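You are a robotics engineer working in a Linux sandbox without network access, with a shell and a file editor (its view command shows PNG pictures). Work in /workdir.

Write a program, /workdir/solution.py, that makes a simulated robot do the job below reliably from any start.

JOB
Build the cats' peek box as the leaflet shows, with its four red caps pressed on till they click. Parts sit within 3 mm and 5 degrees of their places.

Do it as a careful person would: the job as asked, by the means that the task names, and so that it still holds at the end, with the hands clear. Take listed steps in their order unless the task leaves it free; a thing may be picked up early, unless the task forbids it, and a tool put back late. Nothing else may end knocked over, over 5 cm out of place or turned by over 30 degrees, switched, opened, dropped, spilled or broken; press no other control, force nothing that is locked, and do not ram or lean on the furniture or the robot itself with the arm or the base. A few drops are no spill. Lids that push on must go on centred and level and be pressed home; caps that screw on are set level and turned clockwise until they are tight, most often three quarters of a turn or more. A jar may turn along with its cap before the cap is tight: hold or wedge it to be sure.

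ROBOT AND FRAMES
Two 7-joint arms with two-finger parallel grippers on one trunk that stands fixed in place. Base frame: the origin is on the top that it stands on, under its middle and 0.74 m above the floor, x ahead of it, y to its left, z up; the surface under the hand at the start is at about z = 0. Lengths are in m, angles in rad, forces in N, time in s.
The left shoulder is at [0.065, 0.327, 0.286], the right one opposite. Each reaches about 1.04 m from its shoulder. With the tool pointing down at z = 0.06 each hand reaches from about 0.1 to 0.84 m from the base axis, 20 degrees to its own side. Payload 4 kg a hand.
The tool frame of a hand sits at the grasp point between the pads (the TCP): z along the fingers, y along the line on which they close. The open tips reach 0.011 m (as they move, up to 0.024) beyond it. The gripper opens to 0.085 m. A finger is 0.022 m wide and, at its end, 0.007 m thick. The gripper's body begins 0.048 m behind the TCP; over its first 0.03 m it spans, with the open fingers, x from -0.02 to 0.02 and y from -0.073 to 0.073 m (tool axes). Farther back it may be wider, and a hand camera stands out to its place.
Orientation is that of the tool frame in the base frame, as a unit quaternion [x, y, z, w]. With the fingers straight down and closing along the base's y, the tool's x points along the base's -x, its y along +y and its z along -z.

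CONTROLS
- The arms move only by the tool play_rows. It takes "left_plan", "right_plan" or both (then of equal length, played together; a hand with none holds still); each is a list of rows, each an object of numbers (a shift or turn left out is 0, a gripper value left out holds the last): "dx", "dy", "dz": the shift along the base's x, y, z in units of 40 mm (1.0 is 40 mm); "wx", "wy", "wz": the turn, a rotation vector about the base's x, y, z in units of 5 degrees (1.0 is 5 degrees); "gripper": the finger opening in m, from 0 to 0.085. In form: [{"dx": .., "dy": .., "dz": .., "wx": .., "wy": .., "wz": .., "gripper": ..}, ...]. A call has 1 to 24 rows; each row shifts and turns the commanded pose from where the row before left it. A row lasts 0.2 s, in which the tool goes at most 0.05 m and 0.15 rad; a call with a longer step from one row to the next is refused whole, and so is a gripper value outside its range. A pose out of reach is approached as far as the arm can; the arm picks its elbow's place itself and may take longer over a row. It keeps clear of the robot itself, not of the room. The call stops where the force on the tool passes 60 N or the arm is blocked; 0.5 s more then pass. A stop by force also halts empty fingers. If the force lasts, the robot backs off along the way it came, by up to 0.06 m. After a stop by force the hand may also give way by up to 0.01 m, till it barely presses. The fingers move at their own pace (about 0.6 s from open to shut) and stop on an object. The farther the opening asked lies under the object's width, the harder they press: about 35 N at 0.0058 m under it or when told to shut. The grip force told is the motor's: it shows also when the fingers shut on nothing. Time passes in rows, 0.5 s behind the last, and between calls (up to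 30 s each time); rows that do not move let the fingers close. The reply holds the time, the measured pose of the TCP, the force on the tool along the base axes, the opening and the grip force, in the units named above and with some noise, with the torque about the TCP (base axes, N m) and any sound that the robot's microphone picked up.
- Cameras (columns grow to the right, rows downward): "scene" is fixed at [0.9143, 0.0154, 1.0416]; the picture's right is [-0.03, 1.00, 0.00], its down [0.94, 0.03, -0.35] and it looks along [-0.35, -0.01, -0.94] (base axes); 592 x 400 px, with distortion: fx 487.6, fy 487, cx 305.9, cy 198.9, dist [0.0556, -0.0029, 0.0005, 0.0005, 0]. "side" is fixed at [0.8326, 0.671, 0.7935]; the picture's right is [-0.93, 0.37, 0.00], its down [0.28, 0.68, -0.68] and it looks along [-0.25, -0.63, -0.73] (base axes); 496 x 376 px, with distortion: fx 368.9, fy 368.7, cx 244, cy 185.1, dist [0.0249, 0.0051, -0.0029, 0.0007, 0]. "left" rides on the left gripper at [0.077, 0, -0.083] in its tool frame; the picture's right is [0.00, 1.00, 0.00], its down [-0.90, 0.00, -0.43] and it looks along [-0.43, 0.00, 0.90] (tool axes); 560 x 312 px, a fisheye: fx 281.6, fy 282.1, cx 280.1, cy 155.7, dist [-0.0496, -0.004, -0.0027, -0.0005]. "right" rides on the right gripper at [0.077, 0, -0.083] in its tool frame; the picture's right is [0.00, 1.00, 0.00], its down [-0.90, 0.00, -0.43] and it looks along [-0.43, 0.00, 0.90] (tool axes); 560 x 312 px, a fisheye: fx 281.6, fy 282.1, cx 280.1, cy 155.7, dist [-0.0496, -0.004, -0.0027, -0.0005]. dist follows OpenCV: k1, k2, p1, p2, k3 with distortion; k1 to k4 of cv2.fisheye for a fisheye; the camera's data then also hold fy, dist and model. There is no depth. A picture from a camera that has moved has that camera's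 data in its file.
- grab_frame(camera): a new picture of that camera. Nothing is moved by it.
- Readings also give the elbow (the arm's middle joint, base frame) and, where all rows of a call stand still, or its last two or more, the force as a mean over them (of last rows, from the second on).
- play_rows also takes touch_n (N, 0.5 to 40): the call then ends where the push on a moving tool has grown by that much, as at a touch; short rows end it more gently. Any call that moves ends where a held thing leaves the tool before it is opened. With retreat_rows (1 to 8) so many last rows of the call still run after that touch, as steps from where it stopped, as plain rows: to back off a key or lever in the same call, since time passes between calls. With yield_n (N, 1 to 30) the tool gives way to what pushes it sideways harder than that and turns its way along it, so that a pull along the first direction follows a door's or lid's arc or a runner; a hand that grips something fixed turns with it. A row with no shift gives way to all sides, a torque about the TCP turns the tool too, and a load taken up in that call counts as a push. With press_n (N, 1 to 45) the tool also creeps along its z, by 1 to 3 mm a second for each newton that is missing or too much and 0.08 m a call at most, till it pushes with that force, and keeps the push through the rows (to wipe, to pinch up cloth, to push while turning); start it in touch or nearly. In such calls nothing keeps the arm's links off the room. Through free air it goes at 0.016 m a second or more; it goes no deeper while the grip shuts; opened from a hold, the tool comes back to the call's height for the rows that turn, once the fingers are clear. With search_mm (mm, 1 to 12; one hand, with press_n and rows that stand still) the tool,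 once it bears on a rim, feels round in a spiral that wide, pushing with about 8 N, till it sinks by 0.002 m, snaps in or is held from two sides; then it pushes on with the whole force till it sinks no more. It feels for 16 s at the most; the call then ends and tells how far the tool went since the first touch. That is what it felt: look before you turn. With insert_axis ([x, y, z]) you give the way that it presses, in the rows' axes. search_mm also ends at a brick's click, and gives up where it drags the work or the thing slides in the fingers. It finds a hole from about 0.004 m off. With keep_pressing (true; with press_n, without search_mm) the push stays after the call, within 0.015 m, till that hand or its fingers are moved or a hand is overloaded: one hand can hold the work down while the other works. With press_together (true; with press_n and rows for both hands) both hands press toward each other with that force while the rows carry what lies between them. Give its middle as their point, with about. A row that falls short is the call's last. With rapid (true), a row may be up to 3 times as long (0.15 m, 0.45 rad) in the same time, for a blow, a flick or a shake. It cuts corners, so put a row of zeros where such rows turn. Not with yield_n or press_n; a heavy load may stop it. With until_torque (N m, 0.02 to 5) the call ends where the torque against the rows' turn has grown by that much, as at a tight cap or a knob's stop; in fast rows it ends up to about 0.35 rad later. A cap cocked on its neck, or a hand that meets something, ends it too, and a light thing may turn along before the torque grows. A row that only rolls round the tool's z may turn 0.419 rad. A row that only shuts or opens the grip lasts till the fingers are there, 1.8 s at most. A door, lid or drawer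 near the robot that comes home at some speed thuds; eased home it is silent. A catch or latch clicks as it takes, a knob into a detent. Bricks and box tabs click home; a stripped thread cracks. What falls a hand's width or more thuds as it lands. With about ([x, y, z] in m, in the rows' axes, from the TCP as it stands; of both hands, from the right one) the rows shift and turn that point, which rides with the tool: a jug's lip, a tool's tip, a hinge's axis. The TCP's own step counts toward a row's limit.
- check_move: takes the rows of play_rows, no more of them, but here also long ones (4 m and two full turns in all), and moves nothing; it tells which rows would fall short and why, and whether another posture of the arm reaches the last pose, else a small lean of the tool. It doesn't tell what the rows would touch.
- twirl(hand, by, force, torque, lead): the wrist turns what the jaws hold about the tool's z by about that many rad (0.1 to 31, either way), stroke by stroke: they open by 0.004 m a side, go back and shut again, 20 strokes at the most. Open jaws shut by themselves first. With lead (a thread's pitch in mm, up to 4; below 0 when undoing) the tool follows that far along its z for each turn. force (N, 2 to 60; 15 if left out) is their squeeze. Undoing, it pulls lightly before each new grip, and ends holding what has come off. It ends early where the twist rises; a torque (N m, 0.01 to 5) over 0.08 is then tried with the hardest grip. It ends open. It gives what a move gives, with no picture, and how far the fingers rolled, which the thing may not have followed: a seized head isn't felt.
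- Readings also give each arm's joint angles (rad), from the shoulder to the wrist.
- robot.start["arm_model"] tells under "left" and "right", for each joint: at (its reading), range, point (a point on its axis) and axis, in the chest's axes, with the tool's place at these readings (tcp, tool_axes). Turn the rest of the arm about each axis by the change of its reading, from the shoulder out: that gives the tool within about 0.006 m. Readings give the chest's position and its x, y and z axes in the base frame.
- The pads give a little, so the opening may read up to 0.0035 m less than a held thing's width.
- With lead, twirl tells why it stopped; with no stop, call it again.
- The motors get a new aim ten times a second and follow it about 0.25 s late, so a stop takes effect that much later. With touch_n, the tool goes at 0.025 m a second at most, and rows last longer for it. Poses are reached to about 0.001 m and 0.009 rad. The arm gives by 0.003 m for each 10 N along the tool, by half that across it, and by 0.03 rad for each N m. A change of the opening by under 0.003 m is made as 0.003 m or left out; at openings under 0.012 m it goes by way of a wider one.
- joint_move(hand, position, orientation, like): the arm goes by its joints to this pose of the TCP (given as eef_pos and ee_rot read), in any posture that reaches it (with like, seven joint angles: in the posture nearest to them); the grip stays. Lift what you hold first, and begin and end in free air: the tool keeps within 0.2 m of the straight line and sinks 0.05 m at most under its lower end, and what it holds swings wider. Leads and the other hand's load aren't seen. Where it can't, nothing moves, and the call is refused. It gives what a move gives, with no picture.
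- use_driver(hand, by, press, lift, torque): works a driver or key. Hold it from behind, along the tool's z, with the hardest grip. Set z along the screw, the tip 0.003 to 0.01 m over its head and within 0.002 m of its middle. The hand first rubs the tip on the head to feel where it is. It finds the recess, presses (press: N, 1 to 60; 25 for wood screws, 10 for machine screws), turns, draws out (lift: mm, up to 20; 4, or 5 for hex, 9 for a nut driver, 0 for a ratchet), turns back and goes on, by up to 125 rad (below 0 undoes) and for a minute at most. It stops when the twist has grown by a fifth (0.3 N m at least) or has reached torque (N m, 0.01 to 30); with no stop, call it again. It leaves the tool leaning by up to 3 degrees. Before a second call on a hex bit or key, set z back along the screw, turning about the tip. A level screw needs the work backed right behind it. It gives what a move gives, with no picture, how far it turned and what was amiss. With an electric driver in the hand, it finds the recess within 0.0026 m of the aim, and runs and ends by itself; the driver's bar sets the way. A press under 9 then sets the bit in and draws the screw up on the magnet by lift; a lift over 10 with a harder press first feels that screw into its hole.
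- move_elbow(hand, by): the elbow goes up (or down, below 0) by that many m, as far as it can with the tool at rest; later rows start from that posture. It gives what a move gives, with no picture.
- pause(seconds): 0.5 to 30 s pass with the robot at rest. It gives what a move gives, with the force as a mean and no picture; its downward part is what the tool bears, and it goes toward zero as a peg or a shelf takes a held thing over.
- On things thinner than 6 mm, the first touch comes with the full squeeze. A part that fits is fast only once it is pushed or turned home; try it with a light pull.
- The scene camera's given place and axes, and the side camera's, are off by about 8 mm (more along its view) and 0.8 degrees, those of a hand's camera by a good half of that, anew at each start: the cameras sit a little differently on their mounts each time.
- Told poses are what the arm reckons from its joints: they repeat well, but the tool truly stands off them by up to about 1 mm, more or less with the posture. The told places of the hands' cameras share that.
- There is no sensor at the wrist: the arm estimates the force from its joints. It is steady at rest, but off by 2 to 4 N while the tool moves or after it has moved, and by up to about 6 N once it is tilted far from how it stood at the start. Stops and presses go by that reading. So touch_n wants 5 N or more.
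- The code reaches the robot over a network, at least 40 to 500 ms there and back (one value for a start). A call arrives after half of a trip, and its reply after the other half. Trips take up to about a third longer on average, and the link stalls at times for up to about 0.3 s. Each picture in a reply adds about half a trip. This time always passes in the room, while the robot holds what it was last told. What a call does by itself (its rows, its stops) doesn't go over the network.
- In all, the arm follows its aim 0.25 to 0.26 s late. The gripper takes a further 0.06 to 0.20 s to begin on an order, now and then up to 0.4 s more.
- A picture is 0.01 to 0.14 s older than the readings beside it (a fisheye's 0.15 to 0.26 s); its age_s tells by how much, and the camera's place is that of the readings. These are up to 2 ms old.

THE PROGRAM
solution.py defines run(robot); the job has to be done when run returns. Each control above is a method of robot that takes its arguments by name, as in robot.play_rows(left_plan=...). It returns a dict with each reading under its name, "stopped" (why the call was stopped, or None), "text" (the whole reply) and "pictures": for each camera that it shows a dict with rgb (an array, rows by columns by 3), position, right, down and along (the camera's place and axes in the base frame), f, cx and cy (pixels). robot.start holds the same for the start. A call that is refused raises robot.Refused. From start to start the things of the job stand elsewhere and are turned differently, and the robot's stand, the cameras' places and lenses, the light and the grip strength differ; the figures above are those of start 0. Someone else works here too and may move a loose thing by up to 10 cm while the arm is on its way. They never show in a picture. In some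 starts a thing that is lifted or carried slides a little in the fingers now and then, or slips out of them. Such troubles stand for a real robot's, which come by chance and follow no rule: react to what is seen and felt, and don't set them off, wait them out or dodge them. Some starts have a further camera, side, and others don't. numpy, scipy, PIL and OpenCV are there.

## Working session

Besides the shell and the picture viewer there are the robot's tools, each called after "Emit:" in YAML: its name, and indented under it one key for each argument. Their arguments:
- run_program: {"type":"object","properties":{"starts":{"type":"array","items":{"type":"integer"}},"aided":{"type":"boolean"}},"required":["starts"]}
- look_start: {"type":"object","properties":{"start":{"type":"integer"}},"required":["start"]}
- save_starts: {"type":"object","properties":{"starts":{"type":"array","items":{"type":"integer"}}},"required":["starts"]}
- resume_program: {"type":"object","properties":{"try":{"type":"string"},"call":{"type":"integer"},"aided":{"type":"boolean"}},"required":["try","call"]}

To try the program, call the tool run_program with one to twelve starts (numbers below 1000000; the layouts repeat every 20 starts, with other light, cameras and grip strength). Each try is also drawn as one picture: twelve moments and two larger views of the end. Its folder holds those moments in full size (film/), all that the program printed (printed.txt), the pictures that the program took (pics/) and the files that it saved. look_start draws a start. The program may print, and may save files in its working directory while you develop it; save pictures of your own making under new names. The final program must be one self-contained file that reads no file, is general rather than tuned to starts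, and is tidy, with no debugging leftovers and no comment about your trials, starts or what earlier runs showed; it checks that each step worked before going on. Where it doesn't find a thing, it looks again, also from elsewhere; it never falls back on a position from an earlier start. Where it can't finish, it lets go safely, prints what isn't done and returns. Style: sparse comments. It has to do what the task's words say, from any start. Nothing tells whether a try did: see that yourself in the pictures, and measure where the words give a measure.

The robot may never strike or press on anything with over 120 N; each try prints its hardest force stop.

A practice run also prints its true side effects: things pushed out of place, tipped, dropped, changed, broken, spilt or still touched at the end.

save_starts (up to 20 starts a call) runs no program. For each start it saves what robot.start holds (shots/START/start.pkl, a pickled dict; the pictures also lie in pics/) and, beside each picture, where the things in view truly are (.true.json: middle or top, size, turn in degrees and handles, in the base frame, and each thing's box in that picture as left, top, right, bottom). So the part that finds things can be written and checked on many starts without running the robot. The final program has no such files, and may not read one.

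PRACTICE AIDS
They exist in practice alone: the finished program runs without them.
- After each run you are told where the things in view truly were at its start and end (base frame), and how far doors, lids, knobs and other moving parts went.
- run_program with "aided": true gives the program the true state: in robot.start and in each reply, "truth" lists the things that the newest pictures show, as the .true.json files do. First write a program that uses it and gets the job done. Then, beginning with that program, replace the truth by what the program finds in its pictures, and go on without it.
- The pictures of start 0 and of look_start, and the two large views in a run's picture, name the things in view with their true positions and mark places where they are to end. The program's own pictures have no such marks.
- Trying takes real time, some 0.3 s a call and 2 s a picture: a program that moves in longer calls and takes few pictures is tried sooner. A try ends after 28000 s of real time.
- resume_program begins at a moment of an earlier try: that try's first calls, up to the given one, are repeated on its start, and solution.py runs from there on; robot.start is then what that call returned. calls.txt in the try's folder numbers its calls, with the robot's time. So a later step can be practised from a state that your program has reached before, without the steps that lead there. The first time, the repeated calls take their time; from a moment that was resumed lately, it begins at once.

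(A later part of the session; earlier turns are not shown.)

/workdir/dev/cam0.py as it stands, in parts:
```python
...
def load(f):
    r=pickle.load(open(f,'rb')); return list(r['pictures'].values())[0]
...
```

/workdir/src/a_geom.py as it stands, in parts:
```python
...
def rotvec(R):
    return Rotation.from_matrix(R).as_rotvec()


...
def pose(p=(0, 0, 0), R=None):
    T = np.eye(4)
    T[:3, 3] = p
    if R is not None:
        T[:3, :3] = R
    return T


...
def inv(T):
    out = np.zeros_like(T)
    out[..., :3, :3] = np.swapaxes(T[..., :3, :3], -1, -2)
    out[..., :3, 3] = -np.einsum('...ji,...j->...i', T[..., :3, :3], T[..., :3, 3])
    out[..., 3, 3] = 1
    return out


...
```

View /workdir/v.png

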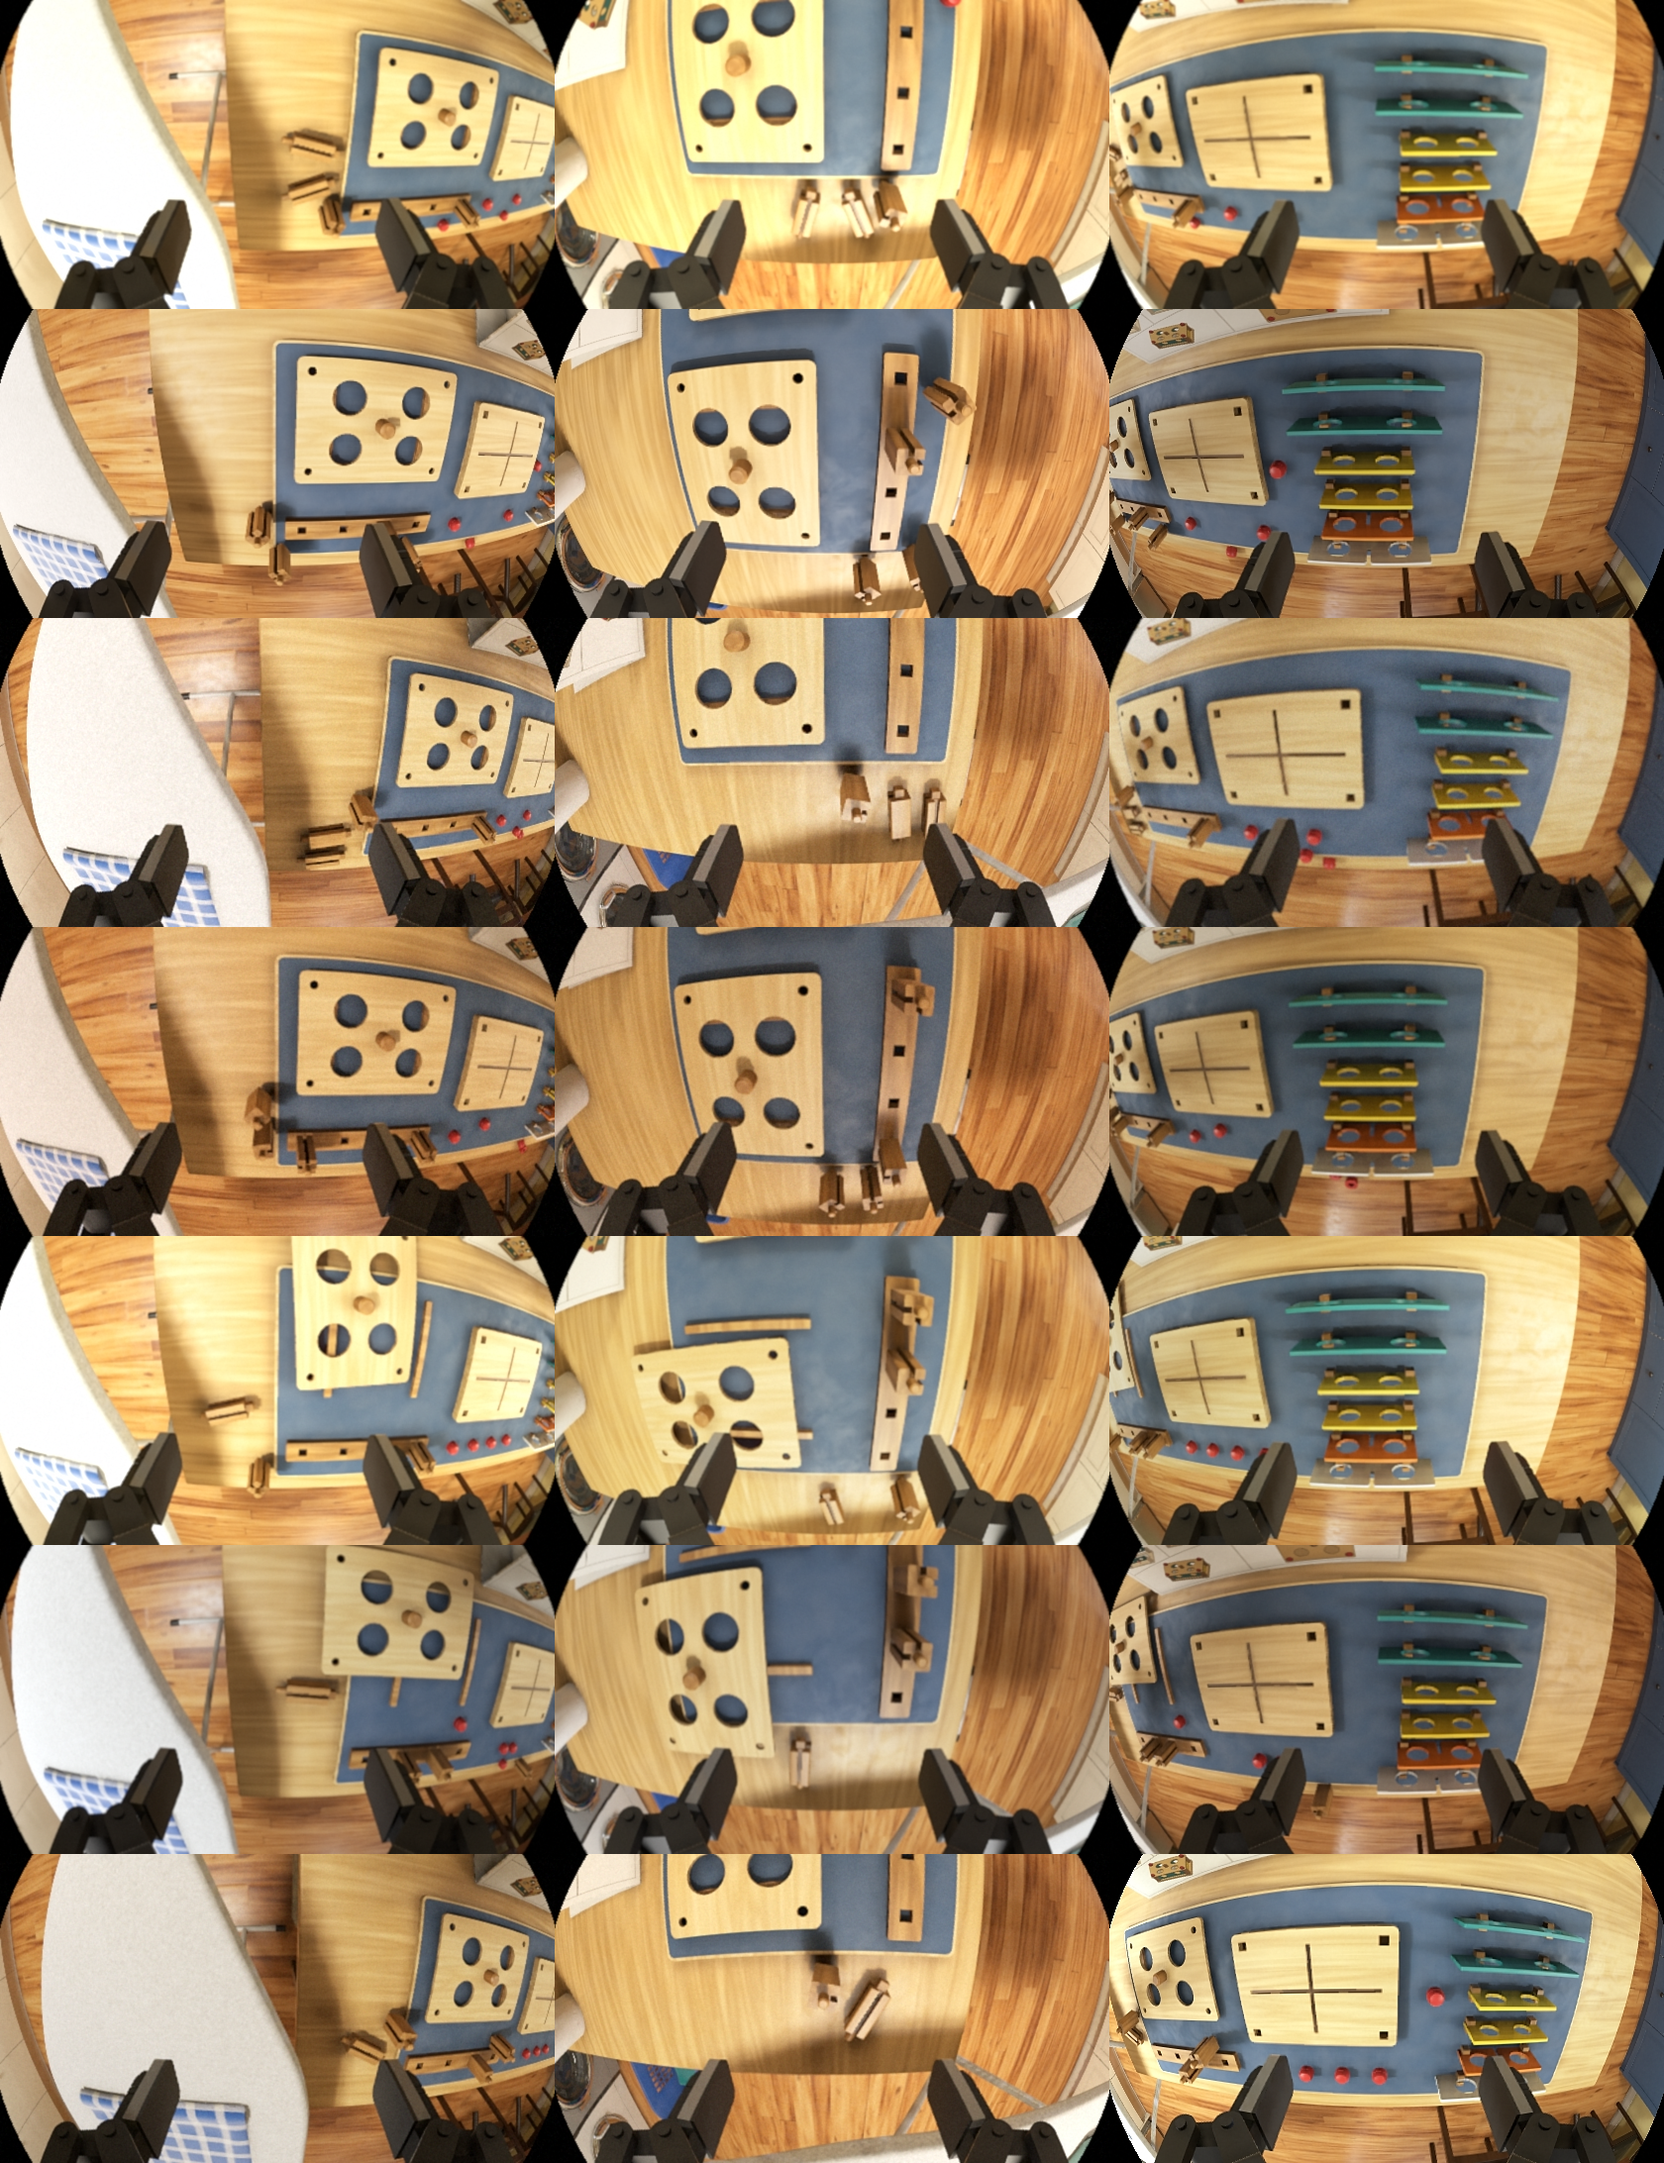

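View /workdir/v2.png

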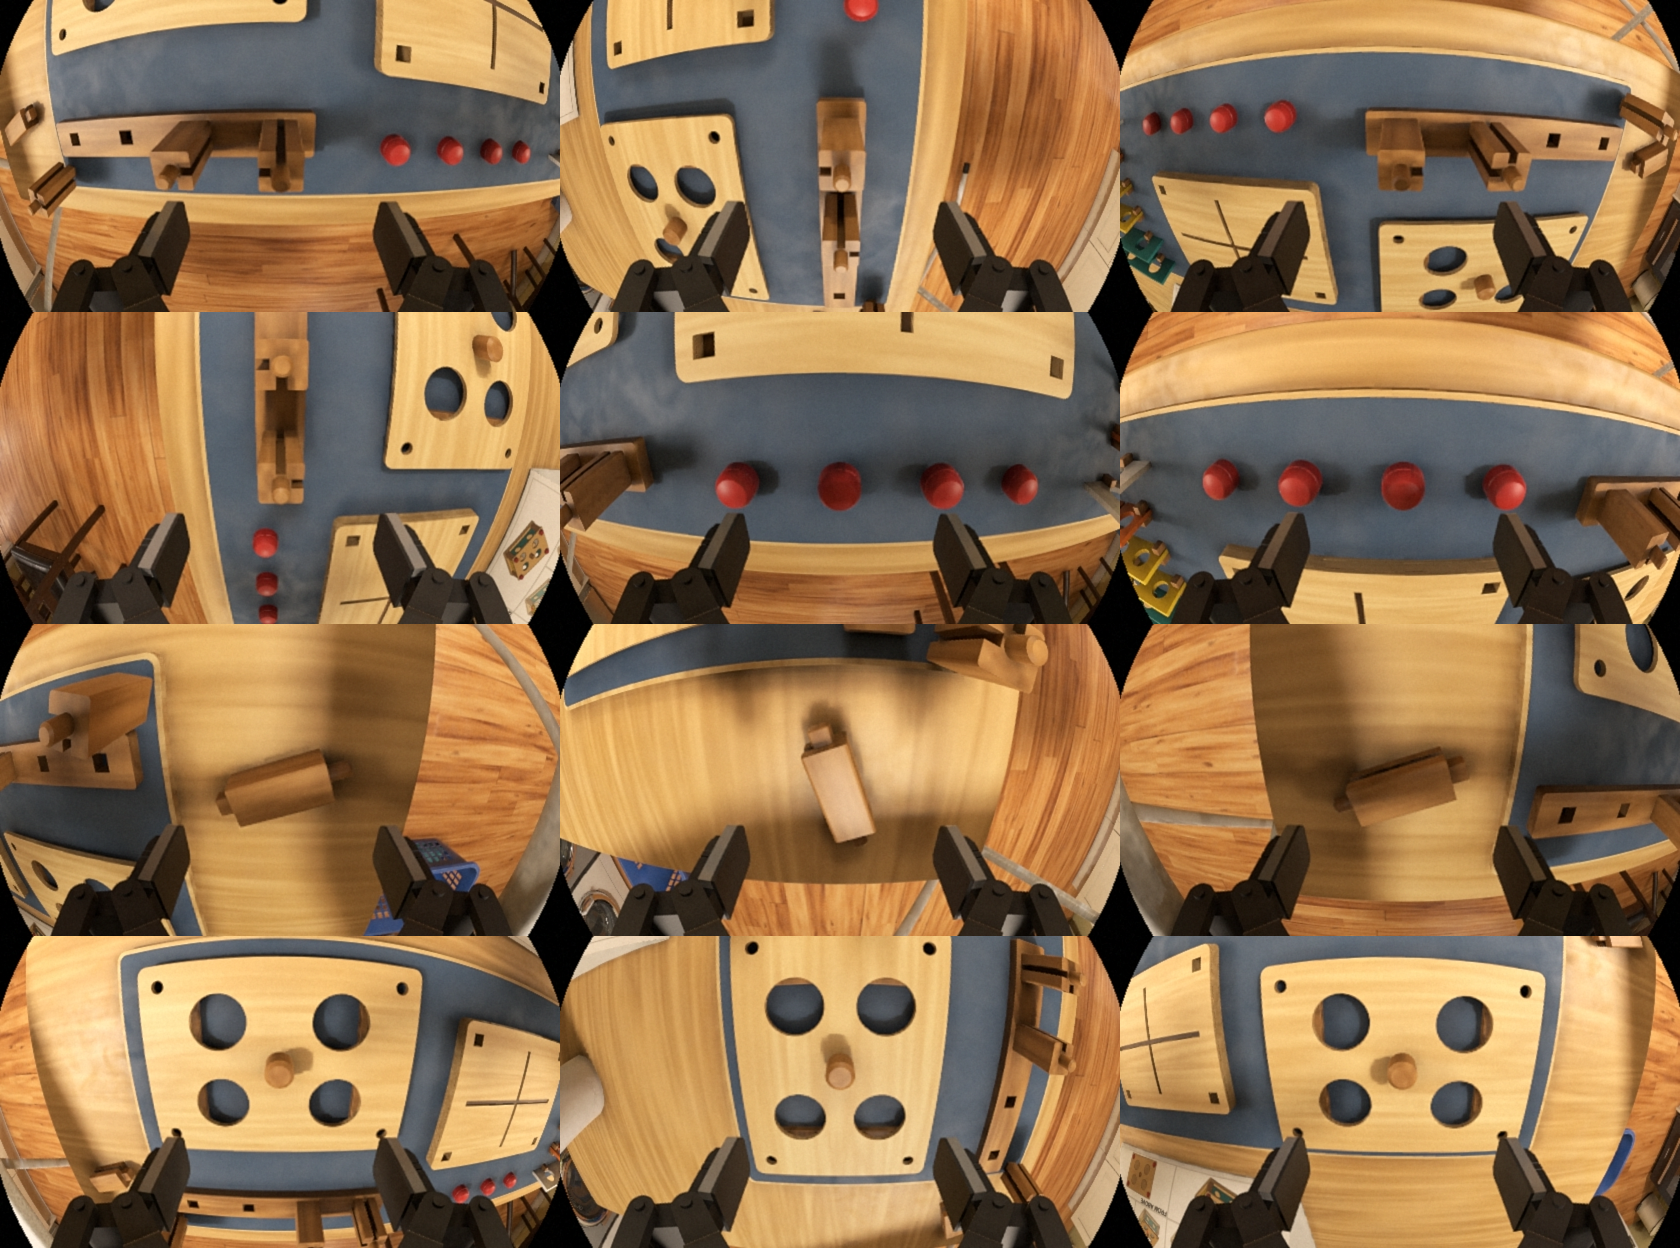

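```bash
cd /workdir && python3 - <<'E'
import pickle,glob
exec(open('src/a_geom.py').read())
np.set_printoptions(precision=2,suppress=True,linewidth=150)
for s in (101,115,116):
  for side,c in (('left','L'),('right','R')):
    M=[]
    for f in sorted(glob.glob(f'runs/009_start{s}/[sf]{c}?.pkl')):
        r=pickle.load(open(f,'rb')); p=r['pictures'][side]; l=r['last']
        T=pose(l[side+'_eef_pos'],Rotation.from_quat(l[side+'_ee_rot']).as_matrix())
        C=pose(p['position'],np.column_stack([p['right'],p['down'],p['along']]))
        m=inv(T)@C; M.append(np.r_[m[:3,3]*1000,np.degrees(rotvec(m[:3,:3]))])
    M=np.array(M); print(s,side,M.mean(0),M.std(0), {k:p[k] for k in ('f','fy','cx','cy','dist')})
print({k:(v if k!='rgb' else 0) for k,v in p.items()}); print(l)
st=pickle.load(open('shots/0/start.pkl','rb')); print(st.keys()); print(st['arm_model']['left'])
E
```

```text
101 left [ 76.77  -0.89 -83.26 -20.   -20.04  88.35] [0.35 0.31 0.18 0.05 0.05 0.05] {'f': 281.6, 'fy': 282.1, 'cx': 280.1, 'cy': 155.7, 'dist': array([-0.05, -0.  , -0.  , -0.  ])}
101 right [ 75.83  -0.31 -82.26 -20.03 -20.01  88.38] [0.33 0.28 0.35 0.06 0.05 0.07] {'f': 281.6, 'fy': 282.1, 'cx': 280.1, 'cy': 155.7, 'dist': array([-0.05, -0.  , -0.  , -0.  ])}
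115 left [ 76.89  -1.05 -83.28 -19.99 -19.95  88.36] [0.31 0.23 0.18 0.06 0.04 0.04] {'f': 281.6, 'fy': 282.1, 'cx': 280.1, 'cy': 155.7, 'dist': array([-0.05, -0.  , -0.  , -0.  ])}
115 right [ 75.73  -0.41 -82.29 -19.98 -19.96  88.34] [0.36 0.25 0.25 0.08 0.06 0.05] {'f': 281.6, 'fy': 282.1, 'cx': 280.1, 'cy': 155.7, 'dist': array([-0.05, -0.  , -0.  , -0.  ])}
116 left [ 76.84  -0.99 -83.32 -20.01 -19.94  88.29] [0.19 0.25 0.2  0.11 0.09 0.06] {'f': 281.6, 'fy': 282.1, 'cx': 280.1, 'cy': 155.7, 'dist': array([-0.05, -0.  , -0.  , -0.  ])}
116 right [ 75.72  -0.35 -82.22 -19.96 -19.92  88.31] [0.14 0.16 0.07 0.07 0.08 0.04] {'f': 281.6, 'fy': 282.1, 'cx': 280.1, 'cy': 155.7, 'dist': array([-0.05, -0.  , -0.  , -0.  ])}
{'position': array([ 0.56, -0.34,  0.3 ]), 'right': array([ 1., -0., -0.]), 'down': array([ 0.  , -0.9 ,  0.43]), 'along': array([-0.  , -0.43, -0.9 ]), 'f': 281.6, 'cx': 280.1, 'cy': 155.7, 'fy': 282.1, 'dist': array([-0.05, -0.  , -0.  , -0.  ]), 'model': 'fisheye', 'age_s': 0.229, 'rgb': 0}
{'stopped': None, 'text': "clock: 14.5\nleft_eef_pos: [0.4403, 0.4998, 0.2795]\nleft_ee_rot: [0.0, 1.0, -0.001, 0.001]\nleft_contact_force: [0.4, -1.0, 2.2]\nleft_ft_torque: [0.06, 0.12, 0.13]\nleft_grip_width: 0.0853\nleft_grip_force: 0.1\nleft_joint angles: [-1.236, 0.724, -1.487, 1.583, 0.721, 1.504, 2.862]\nleft_elbow: [0.1401, 0.592, 0.6051]\nright_eef_pos: [0.5602, -0.4198, 0.2198]\nright_ee_rot: [0.708, 0.706, -0.001, -0.001]\nright_contact_force: [0.0, 1.3, -0.9]\nright_ft_torque: [-0.23, -0.07, -0.06]\nright_grip_width: 0.0853\nright_grip_force: 0.2\nright_joint angles: [-0.543, 0.627, -0.632, 1.395, 0.374, 1.243, 1.45]\nright_elbow: [0.265, -0.4621, 0.6293]\nright joints allow a turn about the tool's z of: [5.585, -2.094]\nchest position: [0.0, -0.0, 0.2858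]\nchest axes: [[1.0, -0.0001, 0.0], [0.0001, 1.0, 0.0], [0.0, 0.0, 1.0]]", 'clock': 14.5, 'left_eef_pos': [0.4403, 0.4998, 0.2795], 'left_ee_rot': [0.0, 1.0, -0.001, 0.001], 'left_contact_force': [0.4, -1.0, 2.2], 'left_ft_torque': [0.06, 0.12, 0.13], 'left_grip_width': 0.0853, 'left_grip_force': 0.1, 'left_joint angles': [-1.236, 0.724, -1.487, 1.583, 0.721, 1.504, 2.862], 'left_elbow': [0.1401, 0.592, 0.6051], 'right_eef_pos': [0.5602, -0.4198, 0.2198], 'right_ee_rot': [0.708, 0.706, -0.001, -0.001], 'right_contact_force': [0.0, 1.3, -0.9], 'right_ft_torque': [-0.23, -0.07, -0.06], 'right_grip_width': 0.0853, 'right_grip_force': 0.2, 'right_joint angles': [-0.543, 0.627, -0.632, 1.395, 0.374, 1.243, 1.45], 'right_elbow': [0.265, -0.4621, 0.6293], "right joints allow a turn about the tool's z of": [5.585, -2.094], 'chest position': [0.0, -0.0, 0.2858], 'chest axes': [[1.0, -0.0001, 0.0], [0.0001, 1.0, 0.0], [0.0, 0.0, 1.0]], 'truth': [{'name': 'corner post', 'centre': [0.553, -0.274, 0.042], 'size': [0.026, 0.026, 0.084], 'yaw': -101.0, 'tilt': 0, 'foot_top_z': [0.0, 0.084]}, {'name': 'corner post', 'centre': [0.599, -0.315, 0.013], 'size': [0.026, 0.026, 0.084], 'yaw': 152.0, 'tilt': 90, 'foot_top_z': [0.0, 0.026]}, {'name': 'corner post', 'centre': [0.635, -0.073, 0.053], 'size': [0.026, 0.026, 0.084], 'yaw': 0.0, 'tilt': 0, 'foot_top_z': [0.011, 0.095]}, {'name': 'corner post', 'centre': [0.595, -0.024, 0.052], 'size': [0.026, 0.026, 0.084], 'yaw': -168.0, 'tilt': 0, 'foot_top_z': [0.01, 0.094]}, {'name': 'long wall', 'centre': [0.455, 0.455, 0.038], 'size': [0.181, 0.005, 0.057], 'yaw': 90.0, 'tilt': 0, 'foot_top_z': [0.01, 0.067]}, {'name': 'short wall', 'centre': [0.555, 0.455, 0.039], 'size': [0.121, 0.005, 0.057], 'yaw': 90.0, 'tilt': 0, 'foot_top_z': [0.01, 0.067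]}, {'name': 'long wall', 'centre': [0.405, 0.455, 0.038], 'size': [0.181, 0.005, 0.057], 'yaw': 90.0, 'tilt': 0, 'foot_top_z': [0.01, 0.067]}, {'name': 'short wall', 'centre': [0.505, 0.455, 0.039], 'size': [0.121, 0.005, 0.057], 'yaw': 90.0, 'tilt': 0, 'foot_top_z': [0.01, 0.067]}, {'name': 'long divider', 'centre': [0.655, 0.455, 0.04], 'size': [0.188, 0.005, 0.061], 'yaw': 90.0, 'tilt': 0, 'foot_top_z': [0.01, 0.071]}, {'name': 'short divider', 'centre': [0.605, 0.455, 0.041], 'size': [0.128, 0.005, 0.061], 'yaw': 90.0, 'tilt': 0, 'foot_top_z': [0.01, 0.071]}, {'name': 'peek box lid', 'centre': [0.465, -0.105, 0.033], 'size': [0.23, 0.17, 0.03], 'yaw': 90.0, 'tilt': 0, 'foot_top_z': [0.018, 0.048]}, {'name': 'post cap', 'centre': [0.511, 0.347, 0.02], 'size': [0.024, 0.024, 0.02], 'yaw': -29.0, 'tilt': 0, 'foot_top_z': [0.01, 0.03]}, {'name': 'post cap', 'centre': [0.648, 0.15, 0.02], 'size': [0.024, 0.024, 0.02], 'yaw': 90.0, 'tilt': 0, 'foot_top_z': [0.01, 0.03]}, {'name': 'post cap', 'centre': [0.648, 0.21, 0.02], 'size': [0.024, 0.024, 0.02], 'yaw': 90.0, 'tilt': 0, 'foot_top_z': [0.01, 0.03]}, {'name': 'post cap', 'centre': [0.648, 0.27, 0.02], 'size': [0.024, 0.024, 0.02], 'yaw': 90.0, 'tilt': 0, 'foot_top_z': [0.01, 0.03]}, {'name': 'tea towel', 'centre': [0.75, -0.602, 0.142], 'corners': [[0.584, -0.484, 0.14], [0.586, -0.712, 0.142], [0.917, -0.715, 0.14], [0.912, -0.484, 0.14]], 'top_z': 0.156, 'own_corners': [[0.917, -0.715, 0.14], [0.915, -0.711, 0.142], [0.908, -0.712, 0.143], [0.904, -0.712, 0.146]], 'lies_open': 0.27}]}
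dict_keys(['stopped', 'text', 'clock', 'left_eef_pos', 'left_ee_rot', 'left_contact_force', 'left_ft_torque', 'left_grip_width', 'left_grip_force', 'left_joint angles', 'left_elbow', 'right_eef_pos', 'right_ee_rot', 'right_contact_force', 'right_ft_torque', 'right_grip_width', 'right_grip_force', 'right_joint angles', 'right_elbow', 'chest position', 'chest axes', 'pictures', 'arm_model'])
{'at': [2.12948, -0.60895, 1.24407, 1.76976, 0.57264, 1.58825, 2.20069], 'range': [[-3.05433, 3.05433], [-2.19911, 2.19911], [-3.05433, 3.05433], [0.03491, 2.53073], [-3.05433, 3.05433], [-2.04204, 2.04204], [-3.05433, 3.05433]], 'point': [[0.06, 0.33, -0.1283], [0.0646, 0.3272, 0.0], [0.1337, 0.4258, 0.1726], [0.1932, 0.5247, 0.3486], [0.3119, 0.3535, 0.3558], [0.3743, 0.2679, 0.3577], [0.3742, 0.2678, 0.1902]], 'axis': [[0.0, 0.0, -1.0], [0.848, -0.53, 0.0], [0.3032, 0.485, 0.8203], [0.6839, 0.4887, -0.5418], [0.5906, -0.8068, 0.0178], [0.8069, 0.5907, 0.0001], [0.0003, -0.0002, -1.0]], 'slides': [False, False, False, False, False, False, False], 'tcp': [0.3743, 0.2677, 0.0482], 'tool_axes': [[-1.0, -0.002, -0.0003], [-0.002, 1.0, -0.0002], [0.0003, -0.0002, -1.0]]}
```

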